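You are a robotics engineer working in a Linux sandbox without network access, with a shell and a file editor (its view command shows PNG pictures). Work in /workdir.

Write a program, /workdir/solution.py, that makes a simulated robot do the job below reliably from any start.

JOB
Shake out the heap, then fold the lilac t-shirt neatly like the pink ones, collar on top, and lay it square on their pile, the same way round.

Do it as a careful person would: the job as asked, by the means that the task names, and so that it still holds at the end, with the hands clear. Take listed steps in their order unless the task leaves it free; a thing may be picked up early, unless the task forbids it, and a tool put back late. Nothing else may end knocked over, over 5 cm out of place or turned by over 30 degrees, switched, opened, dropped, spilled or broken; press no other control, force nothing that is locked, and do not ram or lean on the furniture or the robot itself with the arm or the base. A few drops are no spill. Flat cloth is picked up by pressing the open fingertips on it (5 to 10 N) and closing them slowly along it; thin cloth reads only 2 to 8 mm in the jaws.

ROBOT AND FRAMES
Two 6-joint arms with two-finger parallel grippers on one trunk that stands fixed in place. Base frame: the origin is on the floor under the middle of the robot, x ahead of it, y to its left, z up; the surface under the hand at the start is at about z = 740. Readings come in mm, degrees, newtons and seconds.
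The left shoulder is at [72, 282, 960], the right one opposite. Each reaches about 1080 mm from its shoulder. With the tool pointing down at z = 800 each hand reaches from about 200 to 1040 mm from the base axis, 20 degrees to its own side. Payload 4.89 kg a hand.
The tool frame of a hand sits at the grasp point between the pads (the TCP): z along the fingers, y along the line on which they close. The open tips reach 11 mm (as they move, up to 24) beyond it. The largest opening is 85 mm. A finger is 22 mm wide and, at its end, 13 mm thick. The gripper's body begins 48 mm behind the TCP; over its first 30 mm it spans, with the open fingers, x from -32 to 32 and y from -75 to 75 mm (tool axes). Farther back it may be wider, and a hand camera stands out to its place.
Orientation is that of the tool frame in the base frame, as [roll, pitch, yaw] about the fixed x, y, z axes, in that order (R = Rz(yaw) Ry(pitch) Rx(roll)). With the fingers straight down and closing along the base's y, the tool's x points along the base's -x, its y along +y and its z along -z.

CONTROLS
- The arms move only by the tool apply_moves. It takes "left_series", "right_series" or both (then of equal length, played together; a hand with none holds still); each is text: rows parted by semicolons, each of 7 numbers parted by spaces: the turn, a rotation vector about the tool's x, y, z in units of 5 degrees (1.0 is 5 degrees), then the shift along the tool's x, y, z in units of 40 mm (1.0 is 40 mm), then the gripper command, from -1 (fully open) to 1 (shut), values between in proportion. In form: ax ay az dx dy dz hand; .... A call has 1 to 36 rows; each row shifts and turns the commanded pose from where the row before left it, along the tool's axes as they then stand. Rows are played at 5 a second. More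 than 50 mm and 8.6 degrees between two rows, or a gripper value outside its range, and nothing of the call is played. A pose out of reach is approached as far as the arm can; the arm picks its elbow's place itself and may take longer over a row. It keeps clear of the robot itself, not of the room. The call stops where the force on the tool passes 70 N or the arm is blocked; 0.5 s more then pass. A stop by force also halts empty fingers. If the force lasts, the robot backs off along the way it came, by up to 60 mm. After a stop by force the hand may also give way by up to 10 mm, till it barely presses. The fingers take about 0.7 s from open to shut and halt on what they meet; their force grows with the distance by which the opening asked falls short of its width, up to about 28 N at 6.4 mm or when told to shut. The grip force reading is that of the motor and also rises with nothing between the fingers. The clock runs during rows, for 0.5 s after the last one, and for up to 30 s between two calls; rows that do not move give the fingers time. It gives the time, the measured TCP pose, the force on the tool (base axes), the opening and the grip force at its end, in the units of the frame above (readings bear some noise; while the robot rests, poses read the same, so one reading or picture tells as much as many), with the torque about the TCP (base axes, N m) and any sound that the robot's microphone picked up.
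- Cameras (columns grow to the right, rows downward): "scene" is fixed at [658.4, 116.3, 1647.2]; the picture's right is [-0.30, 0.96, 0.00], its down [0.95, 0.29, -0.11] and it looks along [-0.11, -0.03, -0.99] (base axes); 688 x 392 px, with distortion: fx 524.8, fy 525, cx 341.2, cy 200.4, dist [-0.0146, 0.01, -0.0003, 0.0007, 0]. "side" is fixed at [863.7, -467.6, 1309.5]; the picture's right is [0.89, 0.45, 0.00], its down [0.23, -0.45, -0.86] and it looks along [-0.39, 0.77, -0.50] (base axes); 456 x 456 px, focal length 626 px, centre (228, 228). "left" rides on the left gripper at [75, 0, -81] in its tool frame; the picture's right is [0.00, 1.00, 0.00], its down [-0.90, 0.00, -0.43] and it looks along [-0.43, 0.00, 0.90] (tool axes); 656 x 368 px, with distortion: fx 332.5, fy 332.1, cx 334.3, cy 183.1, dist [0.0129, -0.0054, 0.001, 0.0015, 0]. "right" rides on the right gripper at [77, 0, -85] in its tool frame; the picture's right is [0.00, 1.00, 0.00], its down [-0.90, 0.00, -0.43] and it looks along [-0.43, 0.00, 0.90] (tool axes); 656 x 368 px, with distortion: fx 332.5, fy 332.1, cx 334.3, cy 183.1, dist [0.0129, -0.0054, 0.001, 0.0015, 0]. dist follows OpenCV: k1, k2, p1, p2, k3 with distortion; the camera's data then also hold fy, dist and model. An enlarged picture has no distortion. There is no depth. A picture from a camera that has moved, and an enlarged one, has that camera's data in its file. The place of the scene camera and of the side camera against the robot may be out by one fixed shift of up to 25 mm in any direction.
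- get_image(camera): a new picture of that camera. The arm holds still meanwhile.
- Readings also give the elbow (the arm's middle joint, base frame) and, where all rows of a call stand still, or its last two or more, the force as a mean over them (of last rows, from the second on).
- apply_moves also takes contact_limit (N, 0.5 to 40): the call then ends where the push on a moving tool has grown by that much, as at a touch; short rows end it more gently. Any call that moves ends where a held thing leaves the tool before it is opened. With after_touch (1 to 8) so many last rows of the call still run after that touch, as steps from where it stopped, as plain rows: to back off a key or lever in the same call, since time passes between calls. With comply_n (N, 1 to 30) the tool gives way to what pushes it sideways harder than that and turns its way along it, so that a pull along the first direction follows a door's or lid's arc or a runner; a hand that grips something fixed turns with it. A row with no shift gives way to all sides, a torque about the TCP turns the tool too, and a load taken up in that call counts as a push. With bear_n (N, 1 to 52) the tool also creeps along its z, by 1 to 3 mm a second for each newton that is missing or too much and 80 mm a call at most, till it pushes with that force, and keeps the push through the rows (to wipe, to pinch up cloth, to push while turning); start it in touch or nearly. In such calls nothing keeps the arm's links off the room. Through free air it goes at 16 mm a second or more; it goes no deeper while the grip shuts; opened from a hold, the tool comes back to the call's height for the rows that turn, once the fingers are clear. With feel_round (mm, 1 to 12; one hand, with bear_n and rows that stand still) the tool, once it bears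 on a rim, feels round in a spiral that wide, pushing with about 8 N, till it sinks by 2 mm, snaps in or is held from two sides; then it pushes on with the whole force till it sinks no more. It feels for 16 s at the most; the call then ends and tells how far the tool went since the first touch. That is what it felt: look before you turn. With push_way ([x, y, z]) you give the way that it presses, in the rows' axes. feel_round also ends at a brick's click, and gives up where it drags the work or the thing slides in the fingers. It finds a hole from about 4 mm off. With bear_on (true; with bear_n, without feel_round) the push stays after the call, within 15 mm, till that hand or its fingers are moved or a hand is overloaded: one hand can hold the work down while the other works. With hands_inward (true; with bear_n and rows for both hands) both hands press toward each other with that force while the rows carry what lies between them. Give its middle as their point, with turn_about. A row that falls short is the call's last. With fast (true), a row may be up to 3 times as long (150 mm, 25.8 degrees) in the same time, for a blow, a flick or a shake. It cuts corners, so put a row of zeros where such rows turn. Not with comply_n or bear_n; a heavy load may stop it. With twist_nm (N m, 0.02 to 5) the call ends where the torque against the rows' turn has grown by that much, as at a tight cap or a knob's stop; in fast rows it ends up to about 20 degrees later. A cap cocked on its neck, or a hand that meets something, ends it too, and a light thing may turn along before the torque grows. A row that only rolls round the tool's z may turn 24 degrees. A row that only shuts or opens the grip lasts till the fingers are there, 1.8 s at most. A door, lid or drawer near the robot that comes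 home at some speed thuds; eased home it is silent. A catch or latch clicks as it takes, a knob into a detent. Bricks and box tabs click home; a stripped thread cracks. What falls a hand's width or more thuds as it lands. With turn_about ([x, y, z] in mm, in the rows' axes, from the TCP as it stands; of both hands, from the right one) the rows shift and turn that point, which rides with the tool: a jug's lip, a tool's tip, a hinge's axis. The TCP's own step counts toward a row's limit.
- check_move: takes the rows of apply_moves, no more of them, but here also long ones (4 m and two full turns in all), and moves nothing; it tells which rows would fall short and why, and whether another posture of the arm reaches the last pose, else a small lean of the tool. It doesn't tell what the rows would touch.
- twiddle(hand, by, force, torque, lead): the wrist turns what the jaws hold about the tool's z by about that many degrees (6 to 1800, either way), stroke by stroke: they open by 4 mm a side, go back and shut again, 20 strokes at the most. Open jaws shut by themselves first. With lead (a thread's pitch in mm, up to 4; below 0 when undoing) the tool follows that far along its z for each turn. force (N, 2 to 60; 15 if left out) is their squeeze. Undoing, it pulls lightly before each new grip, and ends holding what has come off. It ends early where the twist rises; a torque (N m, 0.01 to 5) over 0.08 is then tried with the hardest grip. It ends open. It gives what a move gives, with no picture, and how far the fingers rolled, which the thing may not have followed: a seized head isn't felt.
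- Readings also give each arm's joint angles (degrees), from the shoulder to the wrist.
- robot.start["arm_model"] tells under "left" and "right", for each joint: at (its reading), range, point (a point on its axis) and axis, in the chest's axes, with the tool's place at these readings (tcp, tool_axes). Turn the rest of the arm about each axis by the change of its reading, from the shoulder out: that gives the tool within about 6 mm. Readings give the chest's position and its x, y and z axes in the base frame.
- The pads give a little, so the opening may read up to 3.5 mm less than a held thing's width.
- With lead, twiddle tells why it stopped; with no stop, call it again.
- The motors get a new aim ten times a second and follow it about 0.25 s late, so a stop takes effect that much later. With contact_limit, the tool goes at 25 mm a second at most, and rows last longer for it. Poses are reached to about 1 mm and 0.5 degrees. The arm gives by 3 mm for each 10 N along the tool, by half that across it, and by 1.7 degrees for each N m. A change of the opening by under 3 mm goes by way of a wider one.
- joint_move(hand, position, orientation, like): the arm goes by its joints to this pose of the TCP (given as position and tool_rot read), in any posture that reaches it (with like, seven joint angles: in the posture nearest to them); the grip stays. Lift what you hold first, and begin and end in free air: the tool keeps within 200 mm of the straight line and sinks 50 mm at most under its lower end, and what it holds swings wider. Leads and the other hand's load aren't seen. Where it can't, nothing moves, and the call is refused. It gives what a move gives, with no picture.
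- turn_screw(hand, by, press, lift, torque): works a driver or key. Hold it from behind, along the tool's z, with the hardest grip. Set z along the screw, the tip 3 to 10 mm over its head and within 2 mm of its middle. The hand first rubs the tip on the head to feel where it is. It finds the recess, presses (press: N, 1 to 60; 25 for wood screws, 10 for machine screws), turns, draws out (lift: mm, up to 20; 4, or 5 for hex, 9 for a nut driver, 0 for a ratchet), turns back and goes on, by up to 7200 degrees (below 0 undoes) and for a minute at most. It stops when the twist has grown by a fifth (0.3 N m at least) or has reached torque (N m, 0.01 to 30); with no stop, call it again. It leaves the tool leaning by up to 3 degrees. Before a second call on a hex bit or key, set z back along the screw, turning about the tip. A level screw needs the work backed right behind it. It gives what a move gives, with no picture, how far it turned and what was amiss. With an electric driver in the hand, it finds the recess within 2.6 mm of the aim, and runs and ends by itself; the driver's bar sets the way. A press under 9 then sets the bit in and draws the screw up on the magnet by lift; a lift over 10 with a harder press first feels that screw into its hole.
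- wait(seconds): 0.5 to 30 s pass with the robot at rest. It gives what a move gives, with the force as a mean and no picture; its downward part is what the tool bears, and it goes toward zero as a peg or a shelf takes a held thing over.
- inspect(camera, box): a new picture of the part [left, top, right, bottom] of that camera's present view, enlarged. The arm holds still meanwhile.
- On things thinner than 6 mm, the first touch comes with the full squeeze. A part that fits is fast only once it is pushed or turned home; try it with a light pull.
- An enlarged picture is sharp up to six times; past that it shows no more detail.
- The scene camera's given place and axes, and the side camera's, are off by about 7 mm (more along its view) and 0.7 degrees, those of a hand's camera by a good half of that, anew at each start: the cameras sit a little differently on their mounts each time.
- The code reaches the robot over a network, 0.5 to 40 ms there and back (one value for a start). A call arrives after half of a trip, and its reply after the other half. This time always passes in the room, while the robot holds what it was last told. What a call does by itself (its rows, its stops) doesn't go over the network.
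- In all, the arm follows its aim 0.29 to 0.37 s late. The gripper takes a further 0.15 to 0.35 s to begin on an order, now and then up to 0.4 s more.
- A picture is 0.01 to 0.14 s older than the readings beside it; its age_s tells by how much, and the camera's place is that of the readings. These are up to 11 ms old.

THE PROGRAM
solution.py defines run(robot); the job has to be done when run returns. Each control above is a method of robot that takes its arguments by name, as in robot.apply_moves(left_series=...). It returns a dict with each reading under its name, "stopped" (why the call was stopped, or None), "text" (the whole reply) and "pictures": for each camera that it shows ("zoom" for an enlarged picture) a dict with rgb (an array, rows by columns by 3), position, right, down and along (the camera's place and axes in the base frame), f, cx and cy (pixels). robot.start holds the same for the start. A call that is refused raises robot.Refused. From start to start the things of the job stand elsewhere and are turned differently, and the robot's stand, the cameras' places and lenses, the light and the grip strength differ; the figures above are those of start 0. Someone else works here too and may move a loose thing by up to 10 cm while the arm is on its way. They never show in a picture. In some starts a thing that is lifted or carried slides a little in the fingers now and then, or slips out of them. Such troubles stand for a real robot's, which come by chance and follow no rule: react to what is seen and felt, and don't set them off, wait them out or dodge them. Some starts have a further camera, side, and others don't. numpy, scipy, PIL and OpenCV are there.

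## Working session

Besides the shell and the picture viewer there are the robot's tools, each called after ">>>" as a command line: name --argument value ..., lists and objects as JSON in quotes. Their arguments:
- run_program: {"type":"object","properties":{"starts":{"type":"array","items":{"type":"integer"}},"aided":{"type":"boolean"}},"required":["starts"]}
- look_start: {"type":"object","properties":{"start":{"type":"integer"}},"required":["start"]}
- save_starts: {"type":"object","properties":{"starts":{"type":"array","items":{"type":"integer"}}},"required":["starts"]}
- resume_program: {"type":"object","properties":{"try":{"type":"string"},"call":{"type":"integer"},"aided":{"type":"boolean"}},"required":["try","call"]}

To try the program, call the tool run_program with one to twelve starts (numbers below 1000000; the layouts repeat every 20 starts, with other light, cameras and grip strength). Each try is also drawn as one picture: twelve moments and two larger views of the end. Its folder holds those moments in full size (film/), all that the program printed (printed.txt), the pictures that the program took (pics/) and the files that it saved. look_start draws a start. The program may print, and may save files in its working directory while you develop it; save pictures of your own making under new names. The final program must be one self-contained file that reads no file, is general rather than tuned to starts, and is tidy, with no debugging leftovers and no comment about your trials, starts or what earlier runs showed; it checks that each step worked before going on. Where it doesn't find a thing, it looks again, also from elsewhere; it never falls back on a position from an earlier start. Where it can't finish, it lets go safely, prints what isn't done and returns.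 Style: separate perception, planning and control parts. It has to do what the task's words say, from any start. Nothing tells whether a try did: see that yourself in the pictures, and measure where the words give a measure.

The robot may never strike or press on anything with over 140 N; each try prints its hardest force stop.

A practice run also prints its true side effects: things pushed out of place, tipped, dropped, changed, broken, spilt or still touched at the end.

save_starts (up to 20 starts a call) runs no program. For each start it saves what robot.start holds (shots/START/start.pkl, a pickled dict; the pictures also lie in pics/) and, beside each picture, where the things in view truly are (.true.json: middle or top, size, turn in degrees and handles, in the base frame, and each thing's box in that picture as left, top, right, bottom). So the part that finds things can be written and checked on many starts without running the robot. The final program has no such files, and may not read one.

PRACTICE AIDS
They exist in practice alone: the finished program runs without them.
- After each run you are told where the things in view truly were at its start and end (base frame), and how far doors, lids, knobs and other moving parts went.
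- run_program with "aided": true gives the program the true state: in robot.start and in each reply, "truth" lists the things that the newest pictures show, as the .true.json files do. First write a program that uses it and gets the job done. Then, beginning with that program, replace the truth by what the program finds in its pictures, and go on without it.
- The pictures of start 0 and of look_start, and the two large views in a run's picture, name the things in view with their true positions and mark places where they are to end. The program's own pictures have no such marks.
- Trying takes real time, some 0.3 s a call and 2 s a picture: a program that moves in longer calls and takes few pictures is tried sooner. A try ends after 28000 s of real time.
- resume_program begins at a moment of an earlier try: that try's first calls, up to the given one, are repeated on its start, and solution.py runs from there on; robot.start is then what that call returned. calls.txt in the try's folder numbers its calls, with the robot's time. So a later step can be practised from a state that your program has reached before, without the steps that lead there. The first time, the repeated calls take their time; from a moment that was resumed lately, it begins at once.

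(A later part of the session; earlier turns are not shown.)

```bash
cd /workdir; cat src/a_head.py src/b_see.py
```

```text
"""Shake out the lilac t-shirt, fold it like the pink ones and lay it on their pile.

Lengths are in mm and angles in degrees, in the robot's base frame.
Parts: geometry, perception, planning, control, and the job itself.
"""
import itertools
import re
from dataclasses import dataclass, field, replace

import cv2
import numpy as np
from scipy import ndimage
from scipy.spatial.transform import Rotation

HANDS = ("left", "right")
OTHER = {"left": "right", "right": "left"}
OUTWARD = {"left": 1.0, "right": -1.0}
UP = np.array([0.0, 0.0, 1.0])
TABLE_Z = 740.0
FULL_OPENING = 85.0
TIP = 24.0


class Trouble(Exception):
    """A step did not work; the job may look again and go on."""


class Unreachable(Trouble):
    """No way was found for the arms; nothing has moved."""


# --------------------------------------------------------------------------
# Geometry
# --------------------------------------------------------------------------

def unit(v):
    v = np.asarray(v, float)
    return v / max(np.linalg.norm(v), 1e-9)


def heading(v):
    return float(np.degrees(np.arctan2(v[1], v[0])))


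def direction(angle):
    return np.array([np.cos(np.radians(angle)), np.sin(np.radians(angle))])


def left_of(v):
    return np.array([-v[1], v[0]])


def wrap(angle, period=360.0):
    return (angle + period / 2) % period - period / 2


def at(xy, height):
    """The point at this height over the table."""
    return np.array([xy[0], xy[1], TABLE_Z + height])


def distance(a, b):
    return float(np.linalg.norm(np.asarray(a, float) - b))


def tool_rotation(yaw, lean):
    """Fingers down, turned by yaw, then leaning by the level vector lean (degrees)."""
    yaw, lean = np.atleast_1d(yaw), np.atleast_2d(lean)
    tilt = np.radians(np.c_[lean[:, 1], -lean[:, 0], np.zeros(len(lean))])
    spin = np.radians(np.c_[np.zeros((len(yaw), 2)), yaw])
    return Rotation.from_rotvec(tilt) * Rotation.from_rotvec(spin) * Rotation.from_rotvec([0, np.pi, 0])


def yaw_and_lean(rotation):
    fingers = rotation.apply(UP)
    lean = unit(fingers[:2]) * np.degrees(np.arccos(np.clip(-fingers[2], -1, 1)))
    spin = tool_rotation(0.0, lean)[0].inv() * rotation
    return -float(np.degrees(spin.as_rotvec()[2])), lean


@dataclass
class Frame:
    """A place and a heading on the table. Its coordinates are along the heading and to the left of it."""
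    centre: np.ndarray
    angle: float

    def axes(self):
        along = direction(self.angle)
        return np.array([along, left_of(along)])

    def local(self, xy):
        return (np.asarray(xy, float)[..., :2] - self.centre) @ self.axes().T

    def world(self, local):
        return self.centre + np.asarray(local, float) @ self.axes()

    def point(self, along, across):
        return self.world([along, across])


@dataclass
class Box(Frame):
    """An upright box on the table; its length runs along the angle."""
    length: float
    width: float
    height: float

    def level_gap(self, xy):
        out = np.abs(self.local(xy)) - [self.length / 2, self.width / 2]
        return np.linalg.norm(np.maximum(out, 0), axis=-1) + np.minimum(out.max(-1), 0)

    def gap(self, points):
        side, above = self.level_gap(points), points[..., 2] - TABLE_Z - self.height
        return np.hypot(np.maximum(side, 0), np.maximum(above, 0)) + np.minimum(np.maximum(side, above), 0)


@dataclass
class Room:
    """The table's near edge, the wall on its left, and what stands on it."""
    edge: float = 300.0
    wall: float = 580.0
    pile: Box = None
    basket: Box = None

    def boxes(self):
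        return [box for box in (self.pile, self.basket) if box is not None]

    def update(self, pile, basket):
        """Takes new sightings that have the known size; true where something has been moved."""
        def alike(old, new):
            return old and new and distance(sorted([old.length, old.width]), sorted([new.length, new.width])) < 22
        moved = any(alike(old, new) and distance(old.centre, new.centre) > 20
                    for old, new in ((self.pile, pile), (self.basket, basket)))
        self.pile = pile if alike(self.pile, pile) else self.pile
        self.basket = basket if moved and alike(self.basket, basket) else self.basket
        return moved

    def free(self, xy):
        """How far these places on the table are from anything in the way."""
        xy = np.asarray(xy, float)
        gaps = [xy[..., 0] - self.edge, self.wall - xy[..., 1]]
        return np.min(gaps + [box.level_gap(xy) for box in self.boxes()], axis=0)

    def surface(self, xy):
        """The height of what cloth lies on at this place."""
        return self.pile.height if self.pile.level_gap(xy) < 20 else 0.0


# --------------------------------------------------------------------------
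# Perception: pictures seen from above
# --------------------------------------------------------------------------

CELL = 2.0
MAP_X, MAP_Y = np.meshgrid(np.arange(200.0, 1300.0, CELL), np.arange(-700.0, 800.0, CELL), indexing="ij")
MAP_ORIGIN = np.array([MAP_X[0, 0], MAP_Y[0, 0]])
MAP_XY = np.stack([MAP_X, MAP_Y], -1)
WOOD = np.array([1.22, 1.0, 0.72])
PILE_HEIGHT = 41.0


def cells(xy):
    return (np.asarray(xy, float) - MAP_ORIGIN) / CELL


def places(mask):
    return np.argwhere(mask) * CELL + MAP_ORIGIN


def sample(image, xy, order=1):
    rows, columns = np.moveaxis(cells(xy), -1, 0)
    return ndimage.map_coordinates(image, [rows, columns], order=order, mode="nearest")


def disc(radius):
    size = 2 * int(round(radius / CELL)) + 1
    return cv2.getStructuringElement(cv2.MORPH_ELLIPSE, (size, size))


def morph(mask, operation, radius):
    return cv2.morphologyEx(mask.astype(np.uint8), operation, disc(radius)) > 0


def largest(mask):
    count, labels, stats, _ = cv2.connectedComponentsWithStats(mask.astype(np.uint8))
    return labels == 1 + np.argmax(stats[1:, cv2.CC_STAT_AREA]) if count > 1 else np.zeros_like(mask, bool)


def area(mask):
    return float(mask.sum()) * CELL ** 2


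def project(picture, points):
    rays = points - picture["position"]
    depth = np.maximum(rays @ picture["along"], 1.0)
    x, y = rays @ picture["right"] / depth, rays @ picture["down"] / depth
    if picture.get("dist") is not None:
        k1, k2, p1, p2, k3 = picture["dist"]
        r2 = np.minimum(x * x + y * y, 3.0)
        gain = 1 + r2 * (k1 + r2 * (k2 + r2 * k3))
        x, y = x * gain + 2 * p1 * x * y + p2 * (r2 + 2 * x * x), y * gain + p1 * (r2 + 2 * y * y) + 2 * p2 * x * y
    return picture["cx"] + picture["f"] * x, picture["cy"] + picture.get("fy", picture["f"]) * y


def finger_mask(picture, reading, side):
    """The pixels of a hand camera's picture that its own fingers may hide."""
    frame = Rotation.from_euler("xyz", reading[side + "_tool_rot"], degrees=True)
    half = reading[side + "_opening"] / 2
    mask = np.zeros(picture["rgb"].shape[:2], np.uint8)
    tip = TIP - 13 * (half / 42.5) ** 3
    for sign in (1, -1):
        for low, high, thick, wide in ((-32, tip + 4, 18, 15), (-60, tip - 42, 40, 24)):
            corners = [[x, sign * y, z] for x in (-wide, wide) for y in (half - 4, half + thick) for z in (low, high)]
            pixels = np.stack(project(picture, frame.apply(corners) + reading[side + "_position"]), -1)
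            cv2.fillConvexPoly(mask, cv2.convexHull(np.clip(pixels, -3000, 3000).astype(np.int32)), 1)
    near = cv2.dilate(mask, np.ones((41, 41), np.uint8)) > 0
    dark = cv2.dilate((near & (picture["rgb"].max(-1) < 45)).astype(np.uint8), np.ones((9, 9), np.uint8))
    return (cv2.dilate(mask, np.ones((9, 9), np.uint8)) | dark) > 0


@dataclass
class View:
    """A picture with the pixels that the robot's own fingers hide, and its colour balance."""
    picture: dict
    hidden: np.ndarray
    balance: np.ndarray = field(default_factory=lambda: np.ones(3))

    def colours(self, grid, height):
        """The colours on a grid of places at this height over the table, and where they are seen."""
        points = np.dstack([grid, np.full(grid.shape[:2], TABLE_Z + height)])
        u, v = (a.astype(np.float32) for a in project(self.picture, points))
        colours = cv2.remap(self.picture["rgb"].astype(np.float32), u, v, cv2.INTER_LINEAR)
        clear = np.pad(~self.hidden[2:-2, 2:-2], 2).astype(np.uint8)
        return colours * self.balance.astype(np.float32), cv2.remap(clear, u, v, cv2.INTER_NEAREST) > 0

    def from_above(self, height):
        return self.colours(MAP_XY, height)


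def tints(colours):
    """Red and blue against green, as logarithms, and the brightness."""
    smooth = cv2.GaussianBlur(colours, (0, 0), 0.8) + 4
    return np.log(smooth[..., 0] / smooth[..., 1]), np.log(smooth[..., 2] / smooth[..., 1]), smooth.mean(-1)


def colour_balance(view):
    """Gains that give the table top, the commonest bright warm colour, a set tint."""
    colours, seen = replace(view, balance=np.ones(3)).from_above(0)
    red, blue, light = tints(colours)
    top = seen & (MAP_X > 520) & (MAP_X < 1000) & (MAP_Y < 560) & (red - blue > 0.12) & (blue < -0.05) & (light > 50)
    if top.sum() < 2000:
        return np.ones(3)
    return WOOD / np.exp([np.median(red[top]), 0, np.median(blue[top])])


def is_lilac(colours):
    red, blue, light = tints(colours)
    return (blue > 0.10) & (blue - red > -0.04) & (red > 0.0) & (light > 14)


def is_pink(colours):
    red, blue, light = tints(colours)
    return (red > 0.22) & (blue > -0.08) & (red - blue > 0.12) & (light > 35)


def is_grey(colours):
    red, blue, light = tints(colours)
    return (blue > -0.2) & (blue < 0.06) & (red < 0.17) & (red > -0.08) & (light > 45)


def agreed(views, height, test):
    """Where every view that sees the place finds the test true, and where any view sees."""
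    yes, known = np.ones(MAP_X.shape, bool), np.zeros(MAP_X.shape, bool)
    for view in views:
        colours, seen = view.from_above(height)
        yes &= test(colours) | ~seen
        known |= seen
    return yes & known, known


# --------------------------------------------------------------------------
# Perception: the room
# --------------------------------------------------------------------------

def line_steps(views, measure, region, axis, spans, least):
    """For each view and each map line that is seen over a least length: the step in a measure across it."""
    found = []
    for view in views:
        colours, seen = view.from_above(0)
        values = np.where(seen & region, measure(colours), np.nan)
        steps = np.mean([np.roll(values, -k, axis) - np.roll(values, k, axis) for k in spans], axis=0)
        enough = np.isfinite(steps).sum(1 - axis) * CELL > least
        step = np.full(len(enough), np.nan)
        step[enough] = np.nanmedian(np.compress(enough, steps, axis), 1 - axis)
        found.append(step)
    return np.array(found)


def find_edge(views):
    """The table's near edge: the farthest sharp line that runs right across the pictures."""
    steps = line_steps(views, lambda c: np.log(tints(c)[2]), (MAP_X < 640) & (np.abs(MAP_Y) < 550), 0, (2,), 400)
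    found = []
    for step in np.nan_to_num(np.abs(steps)):
        sharp = np.flatnonzero((step > 0.16) & (step == ndimage.maximum_filter1d(step, 7)))
        found += [MAP_ORIGIN[0] + CELL * sharp[-1]] if len(sharp) else []
    agreeing = [x for x in found if sum(abs(x - other) < 20 for other in found) > 1]
    return float(np.median(agreeing)) if agreeing else None


def find_wall(views, edge):
    strip = (MAP_X > edge + 15) & (MAP_X < edge + 200) & (MAP_Y > 450)
    steps = line_steps(views, lambda c: tints(c)[1] - 0.3 * np.log(tints(c)[2]), strip, 1, (2, 4, 6), 60)
    rise = ndimage.uniform_filter1d(np.nan_to_num(np.fmin.reduce(steps)), 3)
    return MAP_ORIGIN[1] + CELL * rise.argmax() if rise.max() > 0.06 else None


def bounding_box(mask, height):
    centre, (length, width), angle = cv2.minAreaRect(places(mask).astype(np.float32))
    return Box(np.array(centre), angle, length, width, height)


def find_basket(views, room):
    height = 100.0
    grey, _ = agreed(views, height, is_grey)
    on_table = (MAP_X > room.edge + 60) & (MAP_X < room.edge + 760) & (MAP_Y < room.wall - 12)
    blob = largest(morph(morph(grey & on_table, cv2.MORPH_CLOSE, 6), cv2.MORPH_OPEN, 30))
    return bounding_box(blob, height) if area(blob) > 15000 else None


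def pink_patch(views):
    pink, known = agreed(views, PILE_HEIGHT - 2, is_pink)
    return largest(morph(pink, cv2.MORPH_OPEN, 6)), known


def find_pile(views):
    """The top pink shirt, if it is wholly in sight; its angle points from the print to the collar."""
    pink, known = pink_patch(views)
    if area(pink) < 25000:
        return None
    whole = ndimage.binary_fill_holes(morph(pink, cv2.MORPH_CLOSE, 20))
    flower = largest(morph(whole & ~pink, cv2.MORPH_OPEN, 10))
    if area(flower) < 2000 or (morph(whole, cv2.MORPH_DILATE, 4) & ~known).sum() > 40:
        return None
    points = places(whole)
    centre = points.mean(0)
    rough = heading(centre - places(flower).mean(0))
    angles = rough + np.arange(-30, 30.1, 0.5)

    def extent(angle):
        local = Frame(centre, angle).local(points[::3])
        return np.percentile(local, [2, 98], axis=0)
    angle = min(angles, key=lambda a: np.prod(np.diff(extent(a), axis=0)))
    low, high = extent(angle)
    length, width = (high - low) / 0.95
    return Box(Frame(centre, angle).point(*(low + high) / 2), float(wrap(angle)), length, width, PILE_HEIGHT)
```

```bash
cd /workdir; cat src/c_shirt.py src/c_shirt2.py
```

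```text
# --------------------------------------------------------------------------
# Perception: the shirt
# --------------------------------------------------------------------------

# The flat shirt's landmarks: how far down from the neck, and how far out from the middle.
NAPE, NECK, SHOULDER, CUFF_TOP, CUFF_LOW, ARMPIT, HEM, HEM_MIDDLE, PRINT, MIDDLE = (np.array(p, float) for p in (
    (14, 0), (0, 55), (38, 152), (117, 266), (207, 208), (195, 172), (470, 174), (470, 0), (170, 0), (230, 0)))
HALF_RIM = [NAPE, NECK, SHOULDER, CUFF_TOP, CUFF_LOW, ARMPIT, HEM, HEM_MIDDLE]
SIDES = (1, -1)


def mirrored(points, side):
    return np.asarray(points, float) * [1, side]


def pattern(*corners, sides=SIDES):
    """Rows of a point and its outward normal along the rim, from corners of the left half, neck first."""
    rows = []
    for a, b in zip(corners, corners[1:]):
        count = max(int(distance(a, b) / 12), 1)
        rows += [[a + (k + 0.5) / count * (b - a), left_of(unit(b - a))] for k in range(count)]
    return np.vstack([mirrored(rows, side) for side in sides])


WHOLE = pattern(*HALF_RIM)
STITCHED = np.vstack([pattern(NAPE, NECK), pattern(CUFF_TOP, CUFF_LOW), pattern(HEM, HEM_MIDDLE)])
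PLAIN = np.vstack([pattern(NECK, SHOULDER, CUFF_TOP), pattern(CUFF_LOW, ARMPIT, HEM)])
TOP_END = pattern(NAPE, NECK, NECK + 0.7 * (SHOULDER - NECK))
BODY = np.vstack([TOP_END, pattern(ARMPIT + [45, 0], HEM, HEM_MIDDLE)])


class Outline:
    """A patch on the table: its rim, and every place's distance from it, below zero inside."""

    def __init__(self, mask):
        self.mask, self.area = mask, area(mask)
        outside, inside = (cv2.distanceTransform(m.astype(np.uint8), cv2.DIST_L2, 5) for m in (~mask, mask))
        self.gap = cv2.GaussianBlur(CELL * (outside - inside + mask - 0.5), (0, 0), 1.0)
        self.slopes = np.gradient(cv2.GaussianBlur(self.gap, (0, 0), 2.0), CELL)
        rim = max(cv2.findContours(mask.astype(np.uint8), cv2.RETR_EXTERNAL, cv2.CHAIN_APPROX_NONE)[0], key=len)
        self.rim = rim[:, 0, ::-1] * CELL + MAP_ORIGIN

    def normals(self, xy):
        return np.stack([sample(slope, xy, 0) for slope in self.slopes], -1)

    def tips(self, radius=36.0):
        """The rim's convex corners and how full of cloth a disc round each is."""
        kernel = disc(radius).astype(np.float32)
        fullness = sample(cv2.filter2D(self.mask.astype(np.float32), -1, kernel / kernel.sum()), self.rim)
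        fullness = ndimage.gaussian_filter1d(fullness, 2, mode="wrap")
        sharp = (fullness <= ndimage.minimum_filter1d(fullness, 25, mode="wrap")) & (fullness < max(0.44, fullness.min() + 0.01))
        return self.rim[sharp], fullness[sharp]

    def extreme(self, way, near=None, within=np.inf):
        """The rim's farthest point in a direction, among those near a place."""
        beyond = 0 if near is None else np.maximum(np.linalg.norm(self.rim - near, axis=1) - within, 0)
        return self.rim[np.argmax(self.rim @ unit(way) - 3 * beyond)]

    def inward(self, point, radius=50.0):
        cloth = places(self.mask)
        return unit(cloth[np.linalg.norm(cloth - point, axis=1) < radius].mean(0) - point)

    def _reach(self, frame, starts, way):
        lengths = np.arange(0.0, 400.0)
        outside = sample(self.gap, frame.world(starts[:, None] + lengths[:, None] * way)) > 0
        return np.where(outside.any(1), outside.argmax(1), lengths[-1])

    def breadths(self, frame, alongs, side):
        """How far the patch goes out to one side of the frame's axis, at these places along it."""
        return self._reach(frame, np.outer(alongs, [1, 0]), [0, side])

    def ends(self, frame, acrosses, way, start=120.0):
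        """Where along the frame the patch ends, forwards or backwards, at these places across it."""
        return start + way * self._reach(frame, np.outer(acrosses, [0, 1]) + [start, 0], [way, 0])


def flat_shirt():
    """The flat shirt's outline, drawn at some place on the map, and its frame there."""
    frame = Frame(MAP_XY.mean((0, 1)) - MIDDLE, 0.0)
    corners = frame.world(np.vstack([HALF_RIM, mirrored(HALF_RIM[::-1], -1)]))
    mask = cv2.fillPoly(np.zeros(MAP_X.shape, np.uint8), [np.round(cells(corners)[:, ::-1]).astype(np.int32)], 1)
    return Outline(mask > 0), frame


FLAT, FLAT_FRAME = flat_shirt()


def lilac_patch(views, height):
    """Where the shirt is, where it is lilac, and where any view sees."""
    votes, count = np.zeros(MAP_X.shape, np.float32), np.zeros(MAP_X.shape, np.float32)
    for view in views:
        colours, seen = view.from_above(height)
        votes += is_lilac(colours) & seen
        count += seen
    lilac = cv2.GaussianBlur(votes / np.maximum(count, 1), (0, 0), 1.5) > 0.5
    patch = largest(morph(morph(lilac, cv2.MORPH_CLOSE, 4), cv2.MORPH_OPEN, 4))
    return ndimage.binary_fill_holes(patch), lilac, count > 0


def wholly_seen(views, height):
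    mask, _, known = lilac_patch(views, height)
    return area(mask) > 15000 and area(morph(mask, cv2.MORPH_DILATE, 6) & ~known) < 300


def stitch_marks(view, height):
    """The places on the shirt's rim beside which a dark line runs, as it does at hem, cuffs and collar."""
    mask = lilac_patch([view], height)[0]
    if not mask.any():
        return np.zeros((0, 2))
    outline = Outline(mask)
    rim = ndimage.gaussian_filter1d(outline.rim, 5, axis=0, mode="wrap")
    normals = ndimage.gaussian_filter1d(outline.normals(outline.rim), 5, axis=0, mode="wrap")
    normals /= np.maximum(np.linalg.norm(normals, axis=1, keepdims=True), 1e-6)
    strip = view.colours(rim[:, None] - np.arange(5.0, 24.0)[:, None] * normals[:, None], height)[0]
    light = ndimage.gaussian_filter(np.log(strip.mean(-1) + 4), (5, 0.7), mode=("wrap", "nearest"))
    dip = np.minimum(light[:, :-8], light[:, 8:]) - light[:, 4:-4]
    return rim[dip.max(1) > 0.036]


class Silhouette(Outline):
    """The lilac shirt as seen from above."""

    def __init__(self, views, height):
        mask, lilac, known = lilac_patch(views, height)
        if area(mask) < 4000:
            raise Trouble("the lilac shirt is not in sight")
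        super().__init__(mask)
        self.middle = places(mask).mean(0)
        self.flower = largest(morph(mask & ~lilac & known, cv2.MORPH_OPEN, 4))
        marks = np.vstack([stitch_marks(view, height) for view in views])
        self.stitched = np.zeros(MAP_X.shape, bool)
        self.stitched[tuple(np.round(cells(marks[np.abs(sample(self.gap, marks)) < 12])).astype(int).T)] = True
        self.stitched = morph(self.stitched, cv2.MORPH_DILATE, 12)

    def agreement(self, part, poses, slack):
        """For each pose and each point of a pattern: where it lies, and how well the rim runs there, from 0 to 1."""
        axes = pose_axes(poses)
        points, normals = poses[:, None, :2] + (part[:, 0] - MIDDLE) @ axes, part[:, 1] @ axes
        facing = np.sum(self.normals(points) * normals, -1)
        return points, np.clip((facing - 0.5) / 0.35, 0, 1) / (1 + (sample(self.gap, points) / slack) ** 4)

    def match(self, part, frame, slack):
        return float(self.agreement(part, pose_of(frame)[None], slack)[1].mean())

    def align(self, part, frame):
        """The frame near the given one that best lays the pattern on the rim."""
        return frame_of(climb(lambda poses, slack: self.agreement(part, poses, slack)[1].mean(1), pose_of(frame), 6)[1])


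def pose_of(frame):
    """The place of the shirt's middle and its heading, as one row."""
    return np.r_[frame.world(MIDDLE), frame.angle]


def frame_of(pose):
    return Frame(Frame(pose[:2], pose[2]).world(-MIDDLE), float(wrap(pose[2])))


def pose_axes(poses):
    along = direction(poses[:, 2]).T
    return np.stack([along, along[:, ::-1] * [-1, 1]], 1)


def climb(score, pose, least_slack):
    """The best score near a pose, and its pose, in ever finer steps."""
    steps = np.array(list(itertools.product((0, -1, 1), repeat=3)), float)
    for size in (12, 8, 5, 3, 2, 1):
        nearby = pose + steps * [size, size, size / 3]
        values = score(nearby, least_slack + 0.7 * size)
        pose = nearby[values.argmax()]
    return values.max(), pose


def likeness(shape, poses, slack):
    """How well the flat shirt at these poses explains the rim, its stitching and the print, and holds all the cloth."""
    total = 0.0
    for part, bonus in ((STITCHED, 1.0), (PLAIN, -0.7)):
        points, agreement = shape.agreement(part, poses, slack)
        total += np.sum(agreement * (1 + bonus * sample(shape.stitched, points, 0)), 1)
    rim = (shape.rim[::8] - poses[:, None, :2]) @ pose_axes(poses).transpose(0, 2, 1)
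    total -= 1.5 * np.clip((sample(FLAT.gap, FLAT_FRAME.world(rim + MIDDLE), 0) - 15) / 50, 0, 1.5).sum(1)
    if area(shape.flower) > 1200:
        off = poses[:, :2] + (PRINT - MIDDLE) @ pose_axes(poses) - places(shape.flower).mean(0)
        total += 8 - 24 * np.clip((np.linalg.norm(off, axis=1) - 45) / 60, 0, 1)
    return total / len(WHOLE)


def find_shirt(shape):
    """The frame of the shirt's flat part, or None where no pose is clearly the best."""
    trials = np.array([[*Frame(tip, angle).world(MIDDLE - mirrored(landmark, side)), angle]
                       for tip in shape.tips()[0] for landmark in (HEM, CUFF_TOP, NECK) for side in SIDES
                       for angle in np.arange(0.0, 360.0, 6.0)])
    found = []
    for trial in trials[np.argsort(-likeness(shape, trials, 20.0))[:60]]:
        if sum(abs(wrap(trial[2] - pose[2])) < 25 for _, pose in found) < 3:
            found.append(climb(lambda poses, slack: likeness(shape, poses, slack), trial, 11))
    best, pose = max(found, key=lambda entry: entry[0])
    second = max((value for value, other in found if abs(wrap(other[2] - pose[2])) > 40), default=0.0)
    return frame_of(pose) if best > 0.33 and best - second > 0.075 else None


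def hem_corners(shape, frame):
    return [shape.extreme(mirrored([1, 1], side) @ frame.axes()) for side in SIDES]


def sleeve_tips(shape, frame):
    return [shape.extreme(mirrored([-0.35, 1], side) @ frame.axes()) for side in SIDES]


def shortfall(frame, points, landmark):
    """How far two places are from the flat shirt's left and right landmark, taken together."""
    return sum(distance(point, frame.world(mirrored(landmark, side))) for point, side in zip(points, SIDES))


def shows_print(shape, frame):
    return area(shape.flower) > 1200 and distance(places(shape.flower).mean(0), frame.world(PRINT)) < 75


def find_free_edge(shape, ends):
    """Of a shirt that hung between two hands: the corner that hung lowest, and the held end to which its hem leads."""
    across = unit(ends["left"] - ends["right"])
    apex = shape.extreme(-left_of(across))
    mates = [shape.extreme(OUTWARD[side] * across, ends[side], 50) for side in HANDS]

    def hem_like(mate):
        line = np.linspace(apex, mate, 30)
        return (40 * sample(shape.stitched, line, 0).mean() - np.abs(sample(shape.gap, line)).mean()
                - max(distance(apex, mate) - 340, 0) / 5)
    return [apex, max(mates, key=hem_like)]


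# --------------------------------------------------------------------------
# Perception: checks on the folds. Each gives the shirt's frame, or None.
# --------------------------------------------------------------------------

FOLDED_WIDTH = 212.0
LOWER_BODY = np.arange(240.0, 441.0, 20.0)
STRIP = np.arange(60.0, 441.0, 20.0)
BUNDLE = np.arange(50.0, 201.0, 15.0)


def at_neck(shape, frame):
    return Frame(frame.point(shape.ends(frame, [-55, 55], -1).mean(), 0), frame.angle)


def centred(shape, frame, alongs):
    """The frame moved onto the line midway between the two long edges, and the widths across it."""
    left, right = (shape.breadths(frame, alongs, side) for side in SIDES)
    slope, offset = np.polyfit(alongs, (left - right) / 2, 1)
    return at_neck(shape, Frame(frame.point(0, offset), frame.angle + np.degrees(np.arctan(slope)))), left + right


def check_flat(shape, lane):
    """Face down near the lane, at its full length and width."""
    frame = find_shirt(shape)
    if frame is None or area(shape.flower) > 1200 or abs(wrap(frame.angle - lane.angle)) > 20:
        return None
    frame = at_neck(shape, shape.align(BODY, frame))
    hem = shape.ends(frame, np.arange(-120, 121, 40), 1)
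    sides = np.array([shape.breadths(frame, LOWER_BODY, side) for side in SIDES])
    flat = (shape.match(TOP_END, frame, 14) > 0.7 and np.median(hem) > 455 and hem.min() > 443
            and sides.min() > 138 and np.median(sides.sum(0)) > 325)
    return frame if flat else None


def check_first_side(shape, frame):
    folded, flat = shape.breadths(frame, STRIP, 1), shape.breadths(frame, LOWER_BODY, -1)
    return frame if 80 < folded.min() and folded.max() < 132 and flat.min() > 130 else None


def check_second_side(shape, frame):
    frame, widths = centred(shape, frame, STRIP)
    even = 175 < widths.min() and widths.max() < FOLDED_WIDTH + 35 and abs(np.median(widths) - FOLDED_WIDTH) < 22
    return frame if even and shape.ends(frame, [-70, 0, 70], 1).min() > 430 else None


def check_bundle(shape, frame):
    frame, widths = centred(shape, frame, BUNDLE)
    lengths = shape.ends(frame, np.arange(-75, 76, 25), 1)
    neat = (abs(np.median(widths) - FOLDED_WIDTH) < 25 and np.ptp(widths) < 40 and 215 < np.median(lengths) < 265
            and np.ptp(lengths) < 28 and shape.area < 1.06 * np.median(widths) * np.median(lengths))
    return frame if neat else None


def bundle_middle(shape, frame):
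    return frame.point(np.median(shape.ends(frame, np.arange(-75, 76, 25), 1)) / 2, 0)


def pile_shift(views, pile):
    """How far the pile has moved, judged by the pink that shows beside the shirt on it."""
    pink = morph(agreed(views, PILE_HEIGHT - 2, is_pink)[0], cv2.MORPH_OPEN, 6)
    if area(pink) < 3000:
        return np.zeros(2)
    low, high = np.percentile(pile.local(places(pink)), [1, 99], axis=0)
    half = np.array([pile.length, pile.width]) / 2
    return (np.where(high - half > 28, high - half, 0) + np.where(low + half < -28, low + half, 0)) @ pile.axes()
```

```bash
cd /workdir; cat src/d_plan.py src/d_plan2.py
```

```text
# --------------------------------------------------------------------------
# Planning: arms
# --------------------------------------------------------------------------

@dataclass
class Pose:
    """Where the shut fingertips are, how the hand is turned, and the opening asked."""
    tip: np.ndarray
    yaw: float
    lean: np.ndarray = field(default_factory=lambda: np.zeros(2))
    opening: float = 0.0
    freedom: str = "any"

    def between(self, other, share):
        def mix(a, b):
            return a + share * (np.asarray(b, float) - a)
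        return replace(other, tip=mix(self.tip, other.tip), yaw=float(mix(self.yaw, other.yaw)),
                       lean=mix(self.lean, other.lean))

    def raised(self, by, **changes):
        return replace(self, tip=self.tip + by * UP, **changes)

    def rotation(self):
        return tool_rotation(self.yaw, self.lean)[0]


@dataclass
class Grip:
    """A place to pinch: the fingers close along the heading, give or take the leeway."""
    xy: np.ndarray
    closing: float
    leeway: float = 0.0
    height: float = 0.0
    opening: float = 40.0
    force: float = 6.0
    roll: float = 0.0


class Arm:
    """Kinematics of one arm, and a hull of spheres round its links."""
    UPPER, FORE, INSET, WRIST, HAND = 425.0, 392.0, 134.0, 100.0, 242.0
    RADII = np.array([62, 62, 70, 72, 64] + [50] * 4 + [48] * 3 + [46] * 5 + [42, 28, 28, 32, 26, 17, 17, 12, 12], float)
    FINGERS = 4

    def __init__(self, side, start):
        self.out = OUTWARD[side]
        self.base = np.add(start["chest position"], start["arm_model"][side]["point"][0])

    def bearing(self, xy):
        """The heading of the arm's plane when the hand is over this place."""
        reach = np.asarray(xy[:2]) - self.base[:2]
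        return heading(reach) + self.out * np.degrees(np.arcsin(min(self.INSET / np.linalg.norm(reach), 1)))

    def posture(self, tips, yaws, leans, openings):
        """For each pose: how strained the joints are (0 is at ease), and the hull's centres."""
        frames = tool_rotation(yaws, leans).as_matrix()
        x, y, z = frames[..., 0], frames[..., 1], frames[..., 2]
        tcp = tips - TIP * z
        centre = tcp - self.HAND * z
        reach = centre - self.base
        radius = np.maximum(np.hypot(reach[:, 0], reach[:, 1]), self.INSET + 1)
        turn = np.arctan2(reach[:, 1], reach[:, 0]) + self.out * np.arcsin(self.INSET / radius)
        ahead = np.c_[np.cos(turn), np.sin(turn), np.zeros(len(turn))]
        axis = np.cross(UP, ahead)
        link = np.cross(z, axis)
        link /= np.maximum(np.linalg.norm(link, axis=1, keepdims=True), 1e-6)
        wrist = reach - self.WRIST * link
        u, v = np.sum(wrist * ahead, 1), wrist[:, 2]
        span = np.hypot(u, v)
        cosine = (span ** 2 + self.UPPER ** 2 - self.FORE ** 2) / (2 * self.UPPER * span)
        shoulder = np.arctan2(u, v) - np.arccos(np.clip(cosine, -1, 1))
        elbow = self.base + self.UPPER * (np.sin(shoulder)[:, None] * ahead + np.cos(shoulder)[:, None] * UP)
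        wrist = self.base + u[:, None] * ahead + v[:, None] * UP
        fore = wrist - elbow
        pitch = np.degrees(np.arctan2(np.sum(fore * ahead, 1), fore[:, 2])
                           - np.arctan2(np.sum(link * ahead, 1), link[:, 2])) + 90
        swing = np.degrees(np.arcsin(np.clip(np.sum(z * axis, 1), -1, 1)))
        roll = np.degrees(np.arctan2(np.sum(np.cross(-link, x) * z, 1), -np.sum(link * x, 1)))
        expected = np.degrees(turn) - yaws
        roll = expected + wrap(roll - expected)
        strain = np.max([(span - 780) / 30, (330 - span) / 60, (np.abs(swing) - 50) / 18, (np.abs(roll) - 155) / 15,
                         (pitch - 195) / 20, (15 - pitch) / 20, (260 - radius) / 50], axis=0)
        inward = -self.out * axis
        hull = [self.base + 138 * inward + share * (elbow - self.base) for share in (0.25, 0.5, 0.75)]
        hull += [elbow + 150 * inward, elbow + 20 * inward]
        hull += [elbow + 7 * inward + share * fore for share in (0.2, 0.4, 0.6, 0.8)]
        hull += [wrist + step * inward for step in (-10, 65, 134)]
        hull += [centre - 115 * link, centre - 50 * link, centre - 28 * z, centre + 40 * z, centre + 105 * z]
        half = np.reshape(openings, (-1, 1)) / 2
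        hull += [tcp - 85 * z] + [tcp - 60 * z + sign * (34 + half / 3) * y for sign in (1, -1)]
        hull += [tcp - 88 * z + 80 * x, tcp - 85 * z - 48 * x]
        hull += [tcp + ahead * z + sign * (half + out) * y for ahead, out in ((-18, 10), (12, 5)) for sign in (1, -1)]
        return np.maximum(strain, 0), np.stack(hull, 1)


class Planner:
    """Picks the hands' lean along given ways so that the arms reach and stay clear."""
    LEANS = np.array([[0.0, 0.0]] + [size * direction(angle) for size in (10, 20, 30, 40, 52, 64, 76)
                                     for angle in range(0, 360, 20)])
    PITCHES = np.array([0.0, 8, -8, 16, -16, 24, -24, 32, -32, 40, -40])
    LIMIT = 1.0

    def __init__(self, start, room):
        self.arms = {side: Arm(side, start) for side in HANDS}
        self.room = room
        self.caution = 0.0

    def _options(self, pose):
        if pose.freedom == "none":
            return np.array([pose.lean], float)
        return np.vstack([pose.lean, self.LEANS])

    def _room_risk(self, hull):
        radii, room = Arm.RADII, self.room
        finger = np.arange(len(radii)) >= len(radii) - Arm.FINGERS
        sill = np.where(hull[..., 0] < 350, 45, 0)
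        risk = [(70 - (room.wall - sill - hull[..., 1] - radii)) / 50,
                (60 - (room.edge + 800 - hull[..., 0] - radii)) / 40]
        over_table = np.hypot(np.maximum(room.edge - hull[..., 0], 0), np.maximum(hull[..., 2] - TABLE_Z, 0))
        risk.append(np.where(finger, 0, (14 - (over_table - radii)) / 12))
        if room.pile is not None:
            beside = finger & (hull[..., 2] < TABLE_Z + room.pile.height)
            risk.append(np.where(beside, (28 - (room.pile.level_gap(hull) - radii)) / 14,
                                 np.where(finger, 0, (12 - (room.pile.gap(hull) - radii)) / 14)))
        if room.basket is not None:
            risk.append((32 - (room.basket.gap(hull) - radii)) / 22)
        return np.maximum(np.max(risk, axis=(0, 2)), 0)

    def _arm_risk(self, hull, other):
        """The risk that the arms meet, for hulls that broadcast against each other."""
        hull, other = hull.astype(np.float32), other.astype(np.float32)
        squares = (np.sum(hull ** 2, -1)[..., :, None] + np.sum(other ** 2, -1)[..., None, :]
                   - 2 * hull @ np.swapaxes(other, -1, -2))
        gaps = np.sqrt(np.maximum(squares, 0)) - (Arm.RADII[:, None] + Arm.RADII).astype(np.float32)
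        return np.maximum((55 + self.caution - gaps.min((-1, -2))) / 38, 0)

    @staticmethod
    def _price(risk):
        return 6 * risk ** 2 + 40 * np.maximum(risk - 0.7, 0)

    def _choose_leans(self, side, way, others):
        """Cheapest sequence of leans, by dynamic programming; the first pose stays."""
        total, before, back, options = np.zeros(1), np.array([way[0].lean]), [], []
        for pose, other in zip(way[1:], others[1:]):
            leans = self._options(pose)
            count = len(leans)
            strain, hull = self.arms[side].posture(np.tile(pose.tip, (count, 1)), np.full(count, pose.yaw), leans,
                                                   pose.opening)
            risk = np.maximum(strain, self._room_risk(hull))
            if other is not None:
                risk = np.maximum(risk, self._arm_risk(hull, other))
            cost = self._price(risk) + np.sum((leans - pose.lean) ** 2, 1) / 40 ** 2
            steps = total + np.sum((leans[:, None] - before) ** 2, -1) / 22 ** 2
            back.append(steps.argmin(1))
            options.append(leans)
            total, before = steps.min(1) + cost, leans
        pick, chosen = int(total.argmin()), []
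        for pose, leans, source in zip(way[:0:-1], options[::-1], back[::-1]):
            chosen.append(replace(pose, lean=leans[pick]))
            pick = source[pick]
        return [way[0]] + chosen[::-1]

    def _hull(self, side, way):
        return self.arms[side].posture(np.array([p.tip for p in way]), np.array([p.yaw for p in way]),
                                       np.array([p.lean for p in way]), np.array([p.opening for p in way]))

    def plan(self, now, goals):
        """Ways of equal length for both hands through their goals, and the worst risk on them."""
        count = len(next(iter(goals.values())))
        ways = {side: [now[side]] for side in HANDS}
        for index in range(count):
            last = {side: ways[side][-1] for side in HANDS}
            ends = {side: goals[side][index] if side in goals else replace(now[side], freedom="none") for side in HANDS}
            parts = max(int(np.ceil(max(distance(ends[s].tip, last[s].tip) / 130, abs(ends[s].yaw - last[s].yaw) / 45, 1)))
                        for s in HANDS)
            for side in HANDS:
                still = ends[side].freedom == "none" and distance(ends[side].tip, last[side].tip) < 1
                ways[side] += [replace(last[side].between(ends[side], k / parts), freedom="none" if still else "any")
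                               for k in range(1, parts)] + [ends[side]]
        chosen = {side: ways[side] if side not in goals else None for side in HANDS}
        order = list(goals)
        for side in order + order[:len(order) - 1]:
            other = chosen[OTHER[side]]
            others = [None] * len(ways[side]) if other is None else self._hull(OTHER[side], other)[1]
            chosen[side] = self._choose_leans(side, ways[side], others)
        return chosen, self.rate(chosen, order)

    def rate(self, ways, moving, tolerance=1.0):
        """The worst risk on the ways; a way may start from a tight spot if it gets no tighter.

        The tolerance eases only the limits that the robot also guards: its reach and its own arms.
        """
        present = self._risk({side: [way[0]] * 2 for side, way in ways.items()}, moving, tolerance)
        return self._risk(ways, moving, tolerance) / max(1.0, present + 0.1)

    def _risk(self, ways, moving, tolerance):
        fine = {side: [a.between(b, share) for a, b in zip(way, way[1:]) for share in (0.5, 1.0)]
                for side, way in ways.items()}
        postures = {side: self._hull(side, fine[side]) for side in HANDS}
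        risks = [self._arm_risk(postures["left"][1], postures["right"][1]) / tolerance]
        for side in moving:
            risks += [postures[side][0] / tolerance, self._room_risk(postures[side][1])]
        return float(np.max(risks))

    def _stances(self, side, grip):
        """The hand's possible poses on a grip, with their costs and hulls. Both fingertips stay level."""
        bearing = self.arms[side].bearing(grip.xy)
        poses, costs = [], []
        for deviation, half_turn in itertools.product(np.unique(np.linspace(-1, 1, 7) * grip.leeway), (0, 180)):
            yaw = bearing + wrap(grip.closing + deviation + half_turn - 90 - bearing)
            for pitch in self.PITCHES:
                lowest_edge = 10 * np.sin(np.radians(abs(pitch)))
                xy = grip.xy + np.clip(pitch / 2, -8, 8) * direction(yaw)
                lean = pitch * direction(yaw) + grip.roll * direction(grip.closing)
                poses.append(Pose(at(xy, grip.height + lowest_edge), yaw, lean, grip.opening, "none"))
                costs.append((pitch / 35) ** 2 + (deviation / 45) ** 2 + ((yaw - bearing) / 110) ** 2)
        strain, hull = self._hull(side, poses)
        risks = np.maximum(strain, self._room_risk(hull))
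        best = np.argsort(np.add(costs, self._price(risks)))[:60]
        return [poses[i] for i in best], np.add(costs, self._price(risks))[best], risks[best], hull[best]

    def _stance_sets(self, grips):
        """For each combination of yaws the cheapest poses of the gripping hands, with cost and risk."""
        poses, costs, risks, hulls = zip(*(self._stances(side, grip) for side, grip in grips.items()))
        cost, risk = costs[0], risks[0]
        if len(grips) == 2:
            clash = self._arm_risk(hulls[0][:, None], hulls[1])
            cost = costs[0][:, None] + costs[1] + self._price(clash)
            risk = np.maximum(np.maximum.outer(*risks), clash)
        sets = {}
        for index in zip(*np.unravel_index(np.argsort(cost, axis=None)[:1500], cost.shape)):
            chosen = {side: options[i] for side, options, i in zip(grips, poses, index)}
            sets.setdefault(tuple(pose.yaw for pose in chosen.values()), (cost[index], risk[index], chosen, grips))
        return list(sets.values())

    def choose_grips(self, choices, idle, afterwards):
        """Of several sets of grips, the one that suits the arms best, there and on the ways afterwards."""
        sets = sorted((entry for grips in choices for entry in self._stance_sets(grips)), key=lambda entry: entry[0])
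        rated = []
        for cost, risk, poses, grips in [entry for entry in sets if entry[1] <= self.LIMIT][:8]:
            if rated and cost > min(rated, key=lambda entry: entry[0])[0]:
                break
            later = self.plan({**idle, **poses}, afterwards(poses, grips))[1]
            if later <= self.LIMIT:
                rated.append((cost + self._price(later) / 2, poses, grips))
        if not rated:
            raise Unreachable("the arms cannot get at the cloth there")
        return min(rated, key=lambda entry: entry[0])[1:]


# --------------------------------------------------------------------------
# Planning: what to do with the cloth
# --------------------------------------------------------------------------

HEM_GRIP = HEM - [8, 14]
HEM_LANDING = 22.0
CROSSWISE = -75.0


def choose_lane(room):
    """The frame in which the flat shirt, collar towards the robot, has most room to be folded."""
    best, best_score = None, -np.inf
    necks = np.stack(np.meshgrid(room.edge + np.arange(-20.0, 45, 10),
                                 room.pile.centre[1] + np.arange(250.0, 650, 5)), -1).reshape(-1, 2)
    for angle in np.arange(-20.0, 10.1, 2.5):
        def placed(points):
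            return necks[:, None] + Frame(np.zeros(2), angle).world(points)
        rim = placed(WHOLE[::2, 0])
        cuffs = placed([[150, 255], [150, -255]])
        gaps = [room.pile.level_gap(rim), room.pile.level_gap(placed([[450, -195]])) - 10, room.pile.level_gap(cuffs) - 10,
                room.wall - 200 - rim[..., 1], cuffs[..., 0] - room.edge - 30]
        if room.basket:
            gaps += [room.basket.level_gap(rim) - 5, room.basket.level_gap(placed([HEM_GRIP])) - 78]
        score = (np.minimum(np.min([gap.min(1) for gap in gaps], axis=0), 30) - 0.25 * abs(angle)
                 + 0.1 * (necks[:, 0] - room.edge) - 0.4 * np.maximum(necks[:, 0] - 450, 0))
        if score.max() > best_score:
            best, best_score = Frame(necks[score.argmax()], angle), score.max()
    return best


def vantage(xy, height, lean=0.0, opening=FULL_OPENING):
    """A pose from which a hand's camera looks at the table."""
    return Pose(at(xy, height), 0.0, np.array([lean, 0.0]), opening)


def outliers(shape, room, held_before):
    """The shirt's corners, those first that stick out most and have room round them."""
    tips, fullness = shape.tips()
    scores = np.linalg.norm(tips - shape.middle, axis=1) - 300 * fullness + 2 * np.minimum(room.free(tips), 50)
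    for place in held_before:
        scores -= 150 * (np.linalg.norm(tips - place, axis=1) < 80)
    return list(tips[np.argsort(-scores)])


def hand_orders(grips):
    return [dict(zip(HANDS, order)) for order in (grips, grips[::-1])]


def closing_slide(pose, grip):
    """The hand follows the closing inwards, so that the inner finger does not drag the cloth."""
    line = direction(pose.yaw + 90)
    return line * (line @ direction(grip.closing)) * 0.4 * grip.opening


def held(pose, xy, height, turn=0.0, lean=(0.0, 0.0)):
    """A pose on the way of a hand that holds cloth; the planner may change its lean."""
    return Pose(at(xy, height), pose.yaw + turn, np.array(lean, float), 0.0)


def width_of(poses):
    return distance(poses["left"].tip[:2], poses["right"].tip[:2])


def pair_way(poses, stations):
    """Ways for two hands that carry the shirt.

    A station is a frame between them, their height, their distance and, if given, their lean along the frame.
    """
    facing = heading(poses["left"].tip - poses["right"].tip) - 90
    return {side: [held(pose, frame.point(0, OUTWARD[side] * width / 2), height, wrap(frame.angle - facing),
                        sum(lean) * direction(frame.angle))
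                   for frame, height, width, *lean in stations] for side, pose in poses.items()}


def joined(*parts):
    return {side: [pose for part in parts for pose in part[side]] for side in parts[0]}


def eased(ways, arms):
    """The ways with no wrist turned far; the cloth twists a little instead."""
    def ease(side, pose):
        bearing = arms[side].bearing(pose.tip)
        return replace(pose, yaw=float(np.clip(pose.yaw, bearing - 100, bearing + 100)))
    return {side: [ease(side, pose) for pose in way] for side, way in ways.items()}


def lift_off(poses, towards, height=170.0):
    """The first station: up from the table, and a part of the way to a place."""
    middle = (poses["left"].tip + poses["right"].tip)[:2] / 2
    return (Frame(middle + 0.25 * (towards - middle), heading(poses["left"].tip - poses["right"].tip) - 90),
            height, 0.9 * width_of(poses))


def hang_by_one(pose, room):
    """The left hand lifts the shirt clear, then trails it out to the left."""
    top = np.array([room.edge + 290, room.wall - 690])
    end = np.array([room.edge + 70, room.wall - 215])
    up = [held(pose, pose.tip[:2] + 0.3 * (top - pose.tip[:2]), 230), held(pose, top, 610)]
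    down = [held(pose, top, 570), held(pose, top + 0.62 * (end - top), 270), held(pose, end, 14)]
    return {"left": up}, {"left": down}


def hang_by_two(poses, lane, drop):
    """Both hands lift the shirt, spread between them, till it hangs clear."""
    station = Frame(lane.point(270, 0), lane.angle / 2)
    return pair_way(poses, [lift_off(poses, station.centre), (station, drop + 90, width_of(poses))])


def trail_lengthwise(poses, lane, room, drop):
    """Both hands lay the hanging shirt down towards the robot, so that its lowest part lies flat."""
    width = width_of(poses)
    across = max(range(-40, 61, 5), key=lambda offset: room.free(lane.world(
        [[along, offset + out] for along in (300, 370) for out in (200, -174)])).min() - 0.05 * abs(offset))
    start, end = lane.point(390, across), lane.point(room.edge + 55 - lane.centre[0], across)
    return pair_way(poses, [(Frame(start, lane.angle), drop + 35, width), (Frame(end, lane.angle / 2), 14, width)])


def trail_crosswise(poses, room, drop):
    """The same to the left, so that the hem points at the robot and either hand can take either corner."""
    width = width_of(poses)
    hem = Frame(np.array([room.edge + 215, room.pile.centre[1] + 260]), CROSSWISE)
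    end = Frame(np.array([room.edge + 190, min(hem.centre[1] + 290, room.wall - 400)]), CROSSWISE + 20)
    return pair_way(poses, [(Frame(hem.point(35, 0), hem.angle), drop + 35, width),
                            (Frame(end.centre, hem.angle), drop - 270, min(width, 400)), (end, 40, min(width, 290))])


def hang_by_hem(poses, lane):
    return pair_way(poses, [lift_off(poses, lane.point(150, 0)), (Frame(lane.point(130, 0), lane.angle), 550, width_of(poses))])


def trail_by_hem(poses, lane):
    """Both hands lay the hanging shirt in the lane, collar first."""
    stations = ((-25, 498), (40, 408), (HEM_GRIP[0] - 40, 36), (HEM_GRIP[0], 8))
    return pair_way(poses, [(Frame(lane.point(along, 0), lane.angle), height, width_of(poses)) for along, height in stations])


def ends_of(ways):
    return {side: way[-1] for side, way in ways.items()}


def edge_grip(frame, edge, inward, opening, beyond=6.0, **more):
    """A grip whose outer finger comes down so far beyond a place on the rim, and the place under its inner finger."""
    inward = np.asarray(inward, float)
    return (Grip(frame.world(edge + (opening / 2 - beyond) * inward), heading(inward @ frame.axes()), opening=opening, **more),
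            edge + (opening - beyond) * inward)


def side_fold(shape, frame, side, beyond):
    """The grips on the sleeve and on the hem of one side, each with the place and height to which it is taken."""
    alongs = np.array([125.0, shape.ends(frame, [125 * side], 1)[0] - 22])
    lines = np.full(2, FOLDED_WIDTH / 2)
    if side < 0:
        first = np.polyval(np.polyfit(STRIP, shape.breadths(frame, STRIP, 1), 1), alongs)
        lines = np.clip(FOLDED_WIDTH - first, 94, 118)
    moves = []
    for along, edge, line, opening, height in zip(alongs, shape.breadths(frame, alongs, side), lines + [2, -3], (40, 34),
                                                  (26, 22) if side > 0 else (34, 24)):
        grip, bitten = edge_grip(frame, np.array([along, side * edge]), [0, -side], opening, beyond, leeway=30.0)
        moves.append((grip, frame.point(along, 2 * side * line - bitten[1]), height))
    return moves


def half_fold(shape, frame, beyond):
    """The same for the two grips on the hem that lay it behind the collar."""
    moves = []
    for across, edge in zip((72, -72), shape.ends(frame, [72, -72], 1)):
        grip, bitten = edge_grip(frame, np.array([edge, across]), [-1, 0], 46, beyond, leeway=30.0, height=4.0, force=8.0)
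        moves.append((grip, frame.point(HEM_LANDING + edge - bitten[0], across), 38))
    return moves


def fold_arc(pose, start, end, landing):
    """A hand's way from one place on the table over to another, turning the cloth over."""
    radius = distance(start, end) / 2
    way = []
    for angle in (40, 90, 140, 180):
        share = (1 - np.cos(np.radians(angle))) / 2
        height = 4 + 0.8 * radius * np.sin(np.radians(angle)) + (landing - 4) * np.sqrt(share)
        lean = (1 - share) * pose.lean + 35 * share * unit(start - end)
        way.append(held(pose, pose.tip[:2] + share * (end - pose.tip[:2]), height, 0.0, lean))
    return way


def bundle_grips(shape, frame, room, beyond):
    """The two grips on the folded shirt's fold."""
    return [edge_grip(frame, np.array([edge, across]), [-1, 0], 52, beyond, leeway=15.0, force=10.0, roll=12.0,
                      height=14 + room.surface(frame.point(edge - 40, across)))[0]
            for across, edge in zip((78, -78), shape.ends(frame, [78, -78], 1))]


def lay_on_pile(poses, bundle, length, target):
    """Both hands lift the folded shirt by its fold and trail it over the pile, which brings the collar on top."""
    width, hang = width_of(poses), length - 15
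    start = (poses["left"].tip + poses["right"].tip) / 2
    facing = heading(poses["left"].tip - poses["right"].tip) - 90

    def over_bundle(back, rise):
        return Frame(start[:2] - back * direction(bundle.angle), facing), start[2] - TABLE_Z + rise, width

    def over_pile(along, height, lean):
        return Frame(target.point(along + length / 2 - hang, 0), target.angle), PILE_HEIGHT + height, width, lean
    return (pair_way(poses, [over_bundle(50, 110), over_bundle(140, hang + 70), over_pile(hang + 20, hang + 45, 10)]),
            pair_way(poses, [over_pile(hang + 20, hang + 12, 10), over_pile(hang / 2 + 8, hang / 2 + 8, 30),
                             over_pile(0, 24, 50)]))
```

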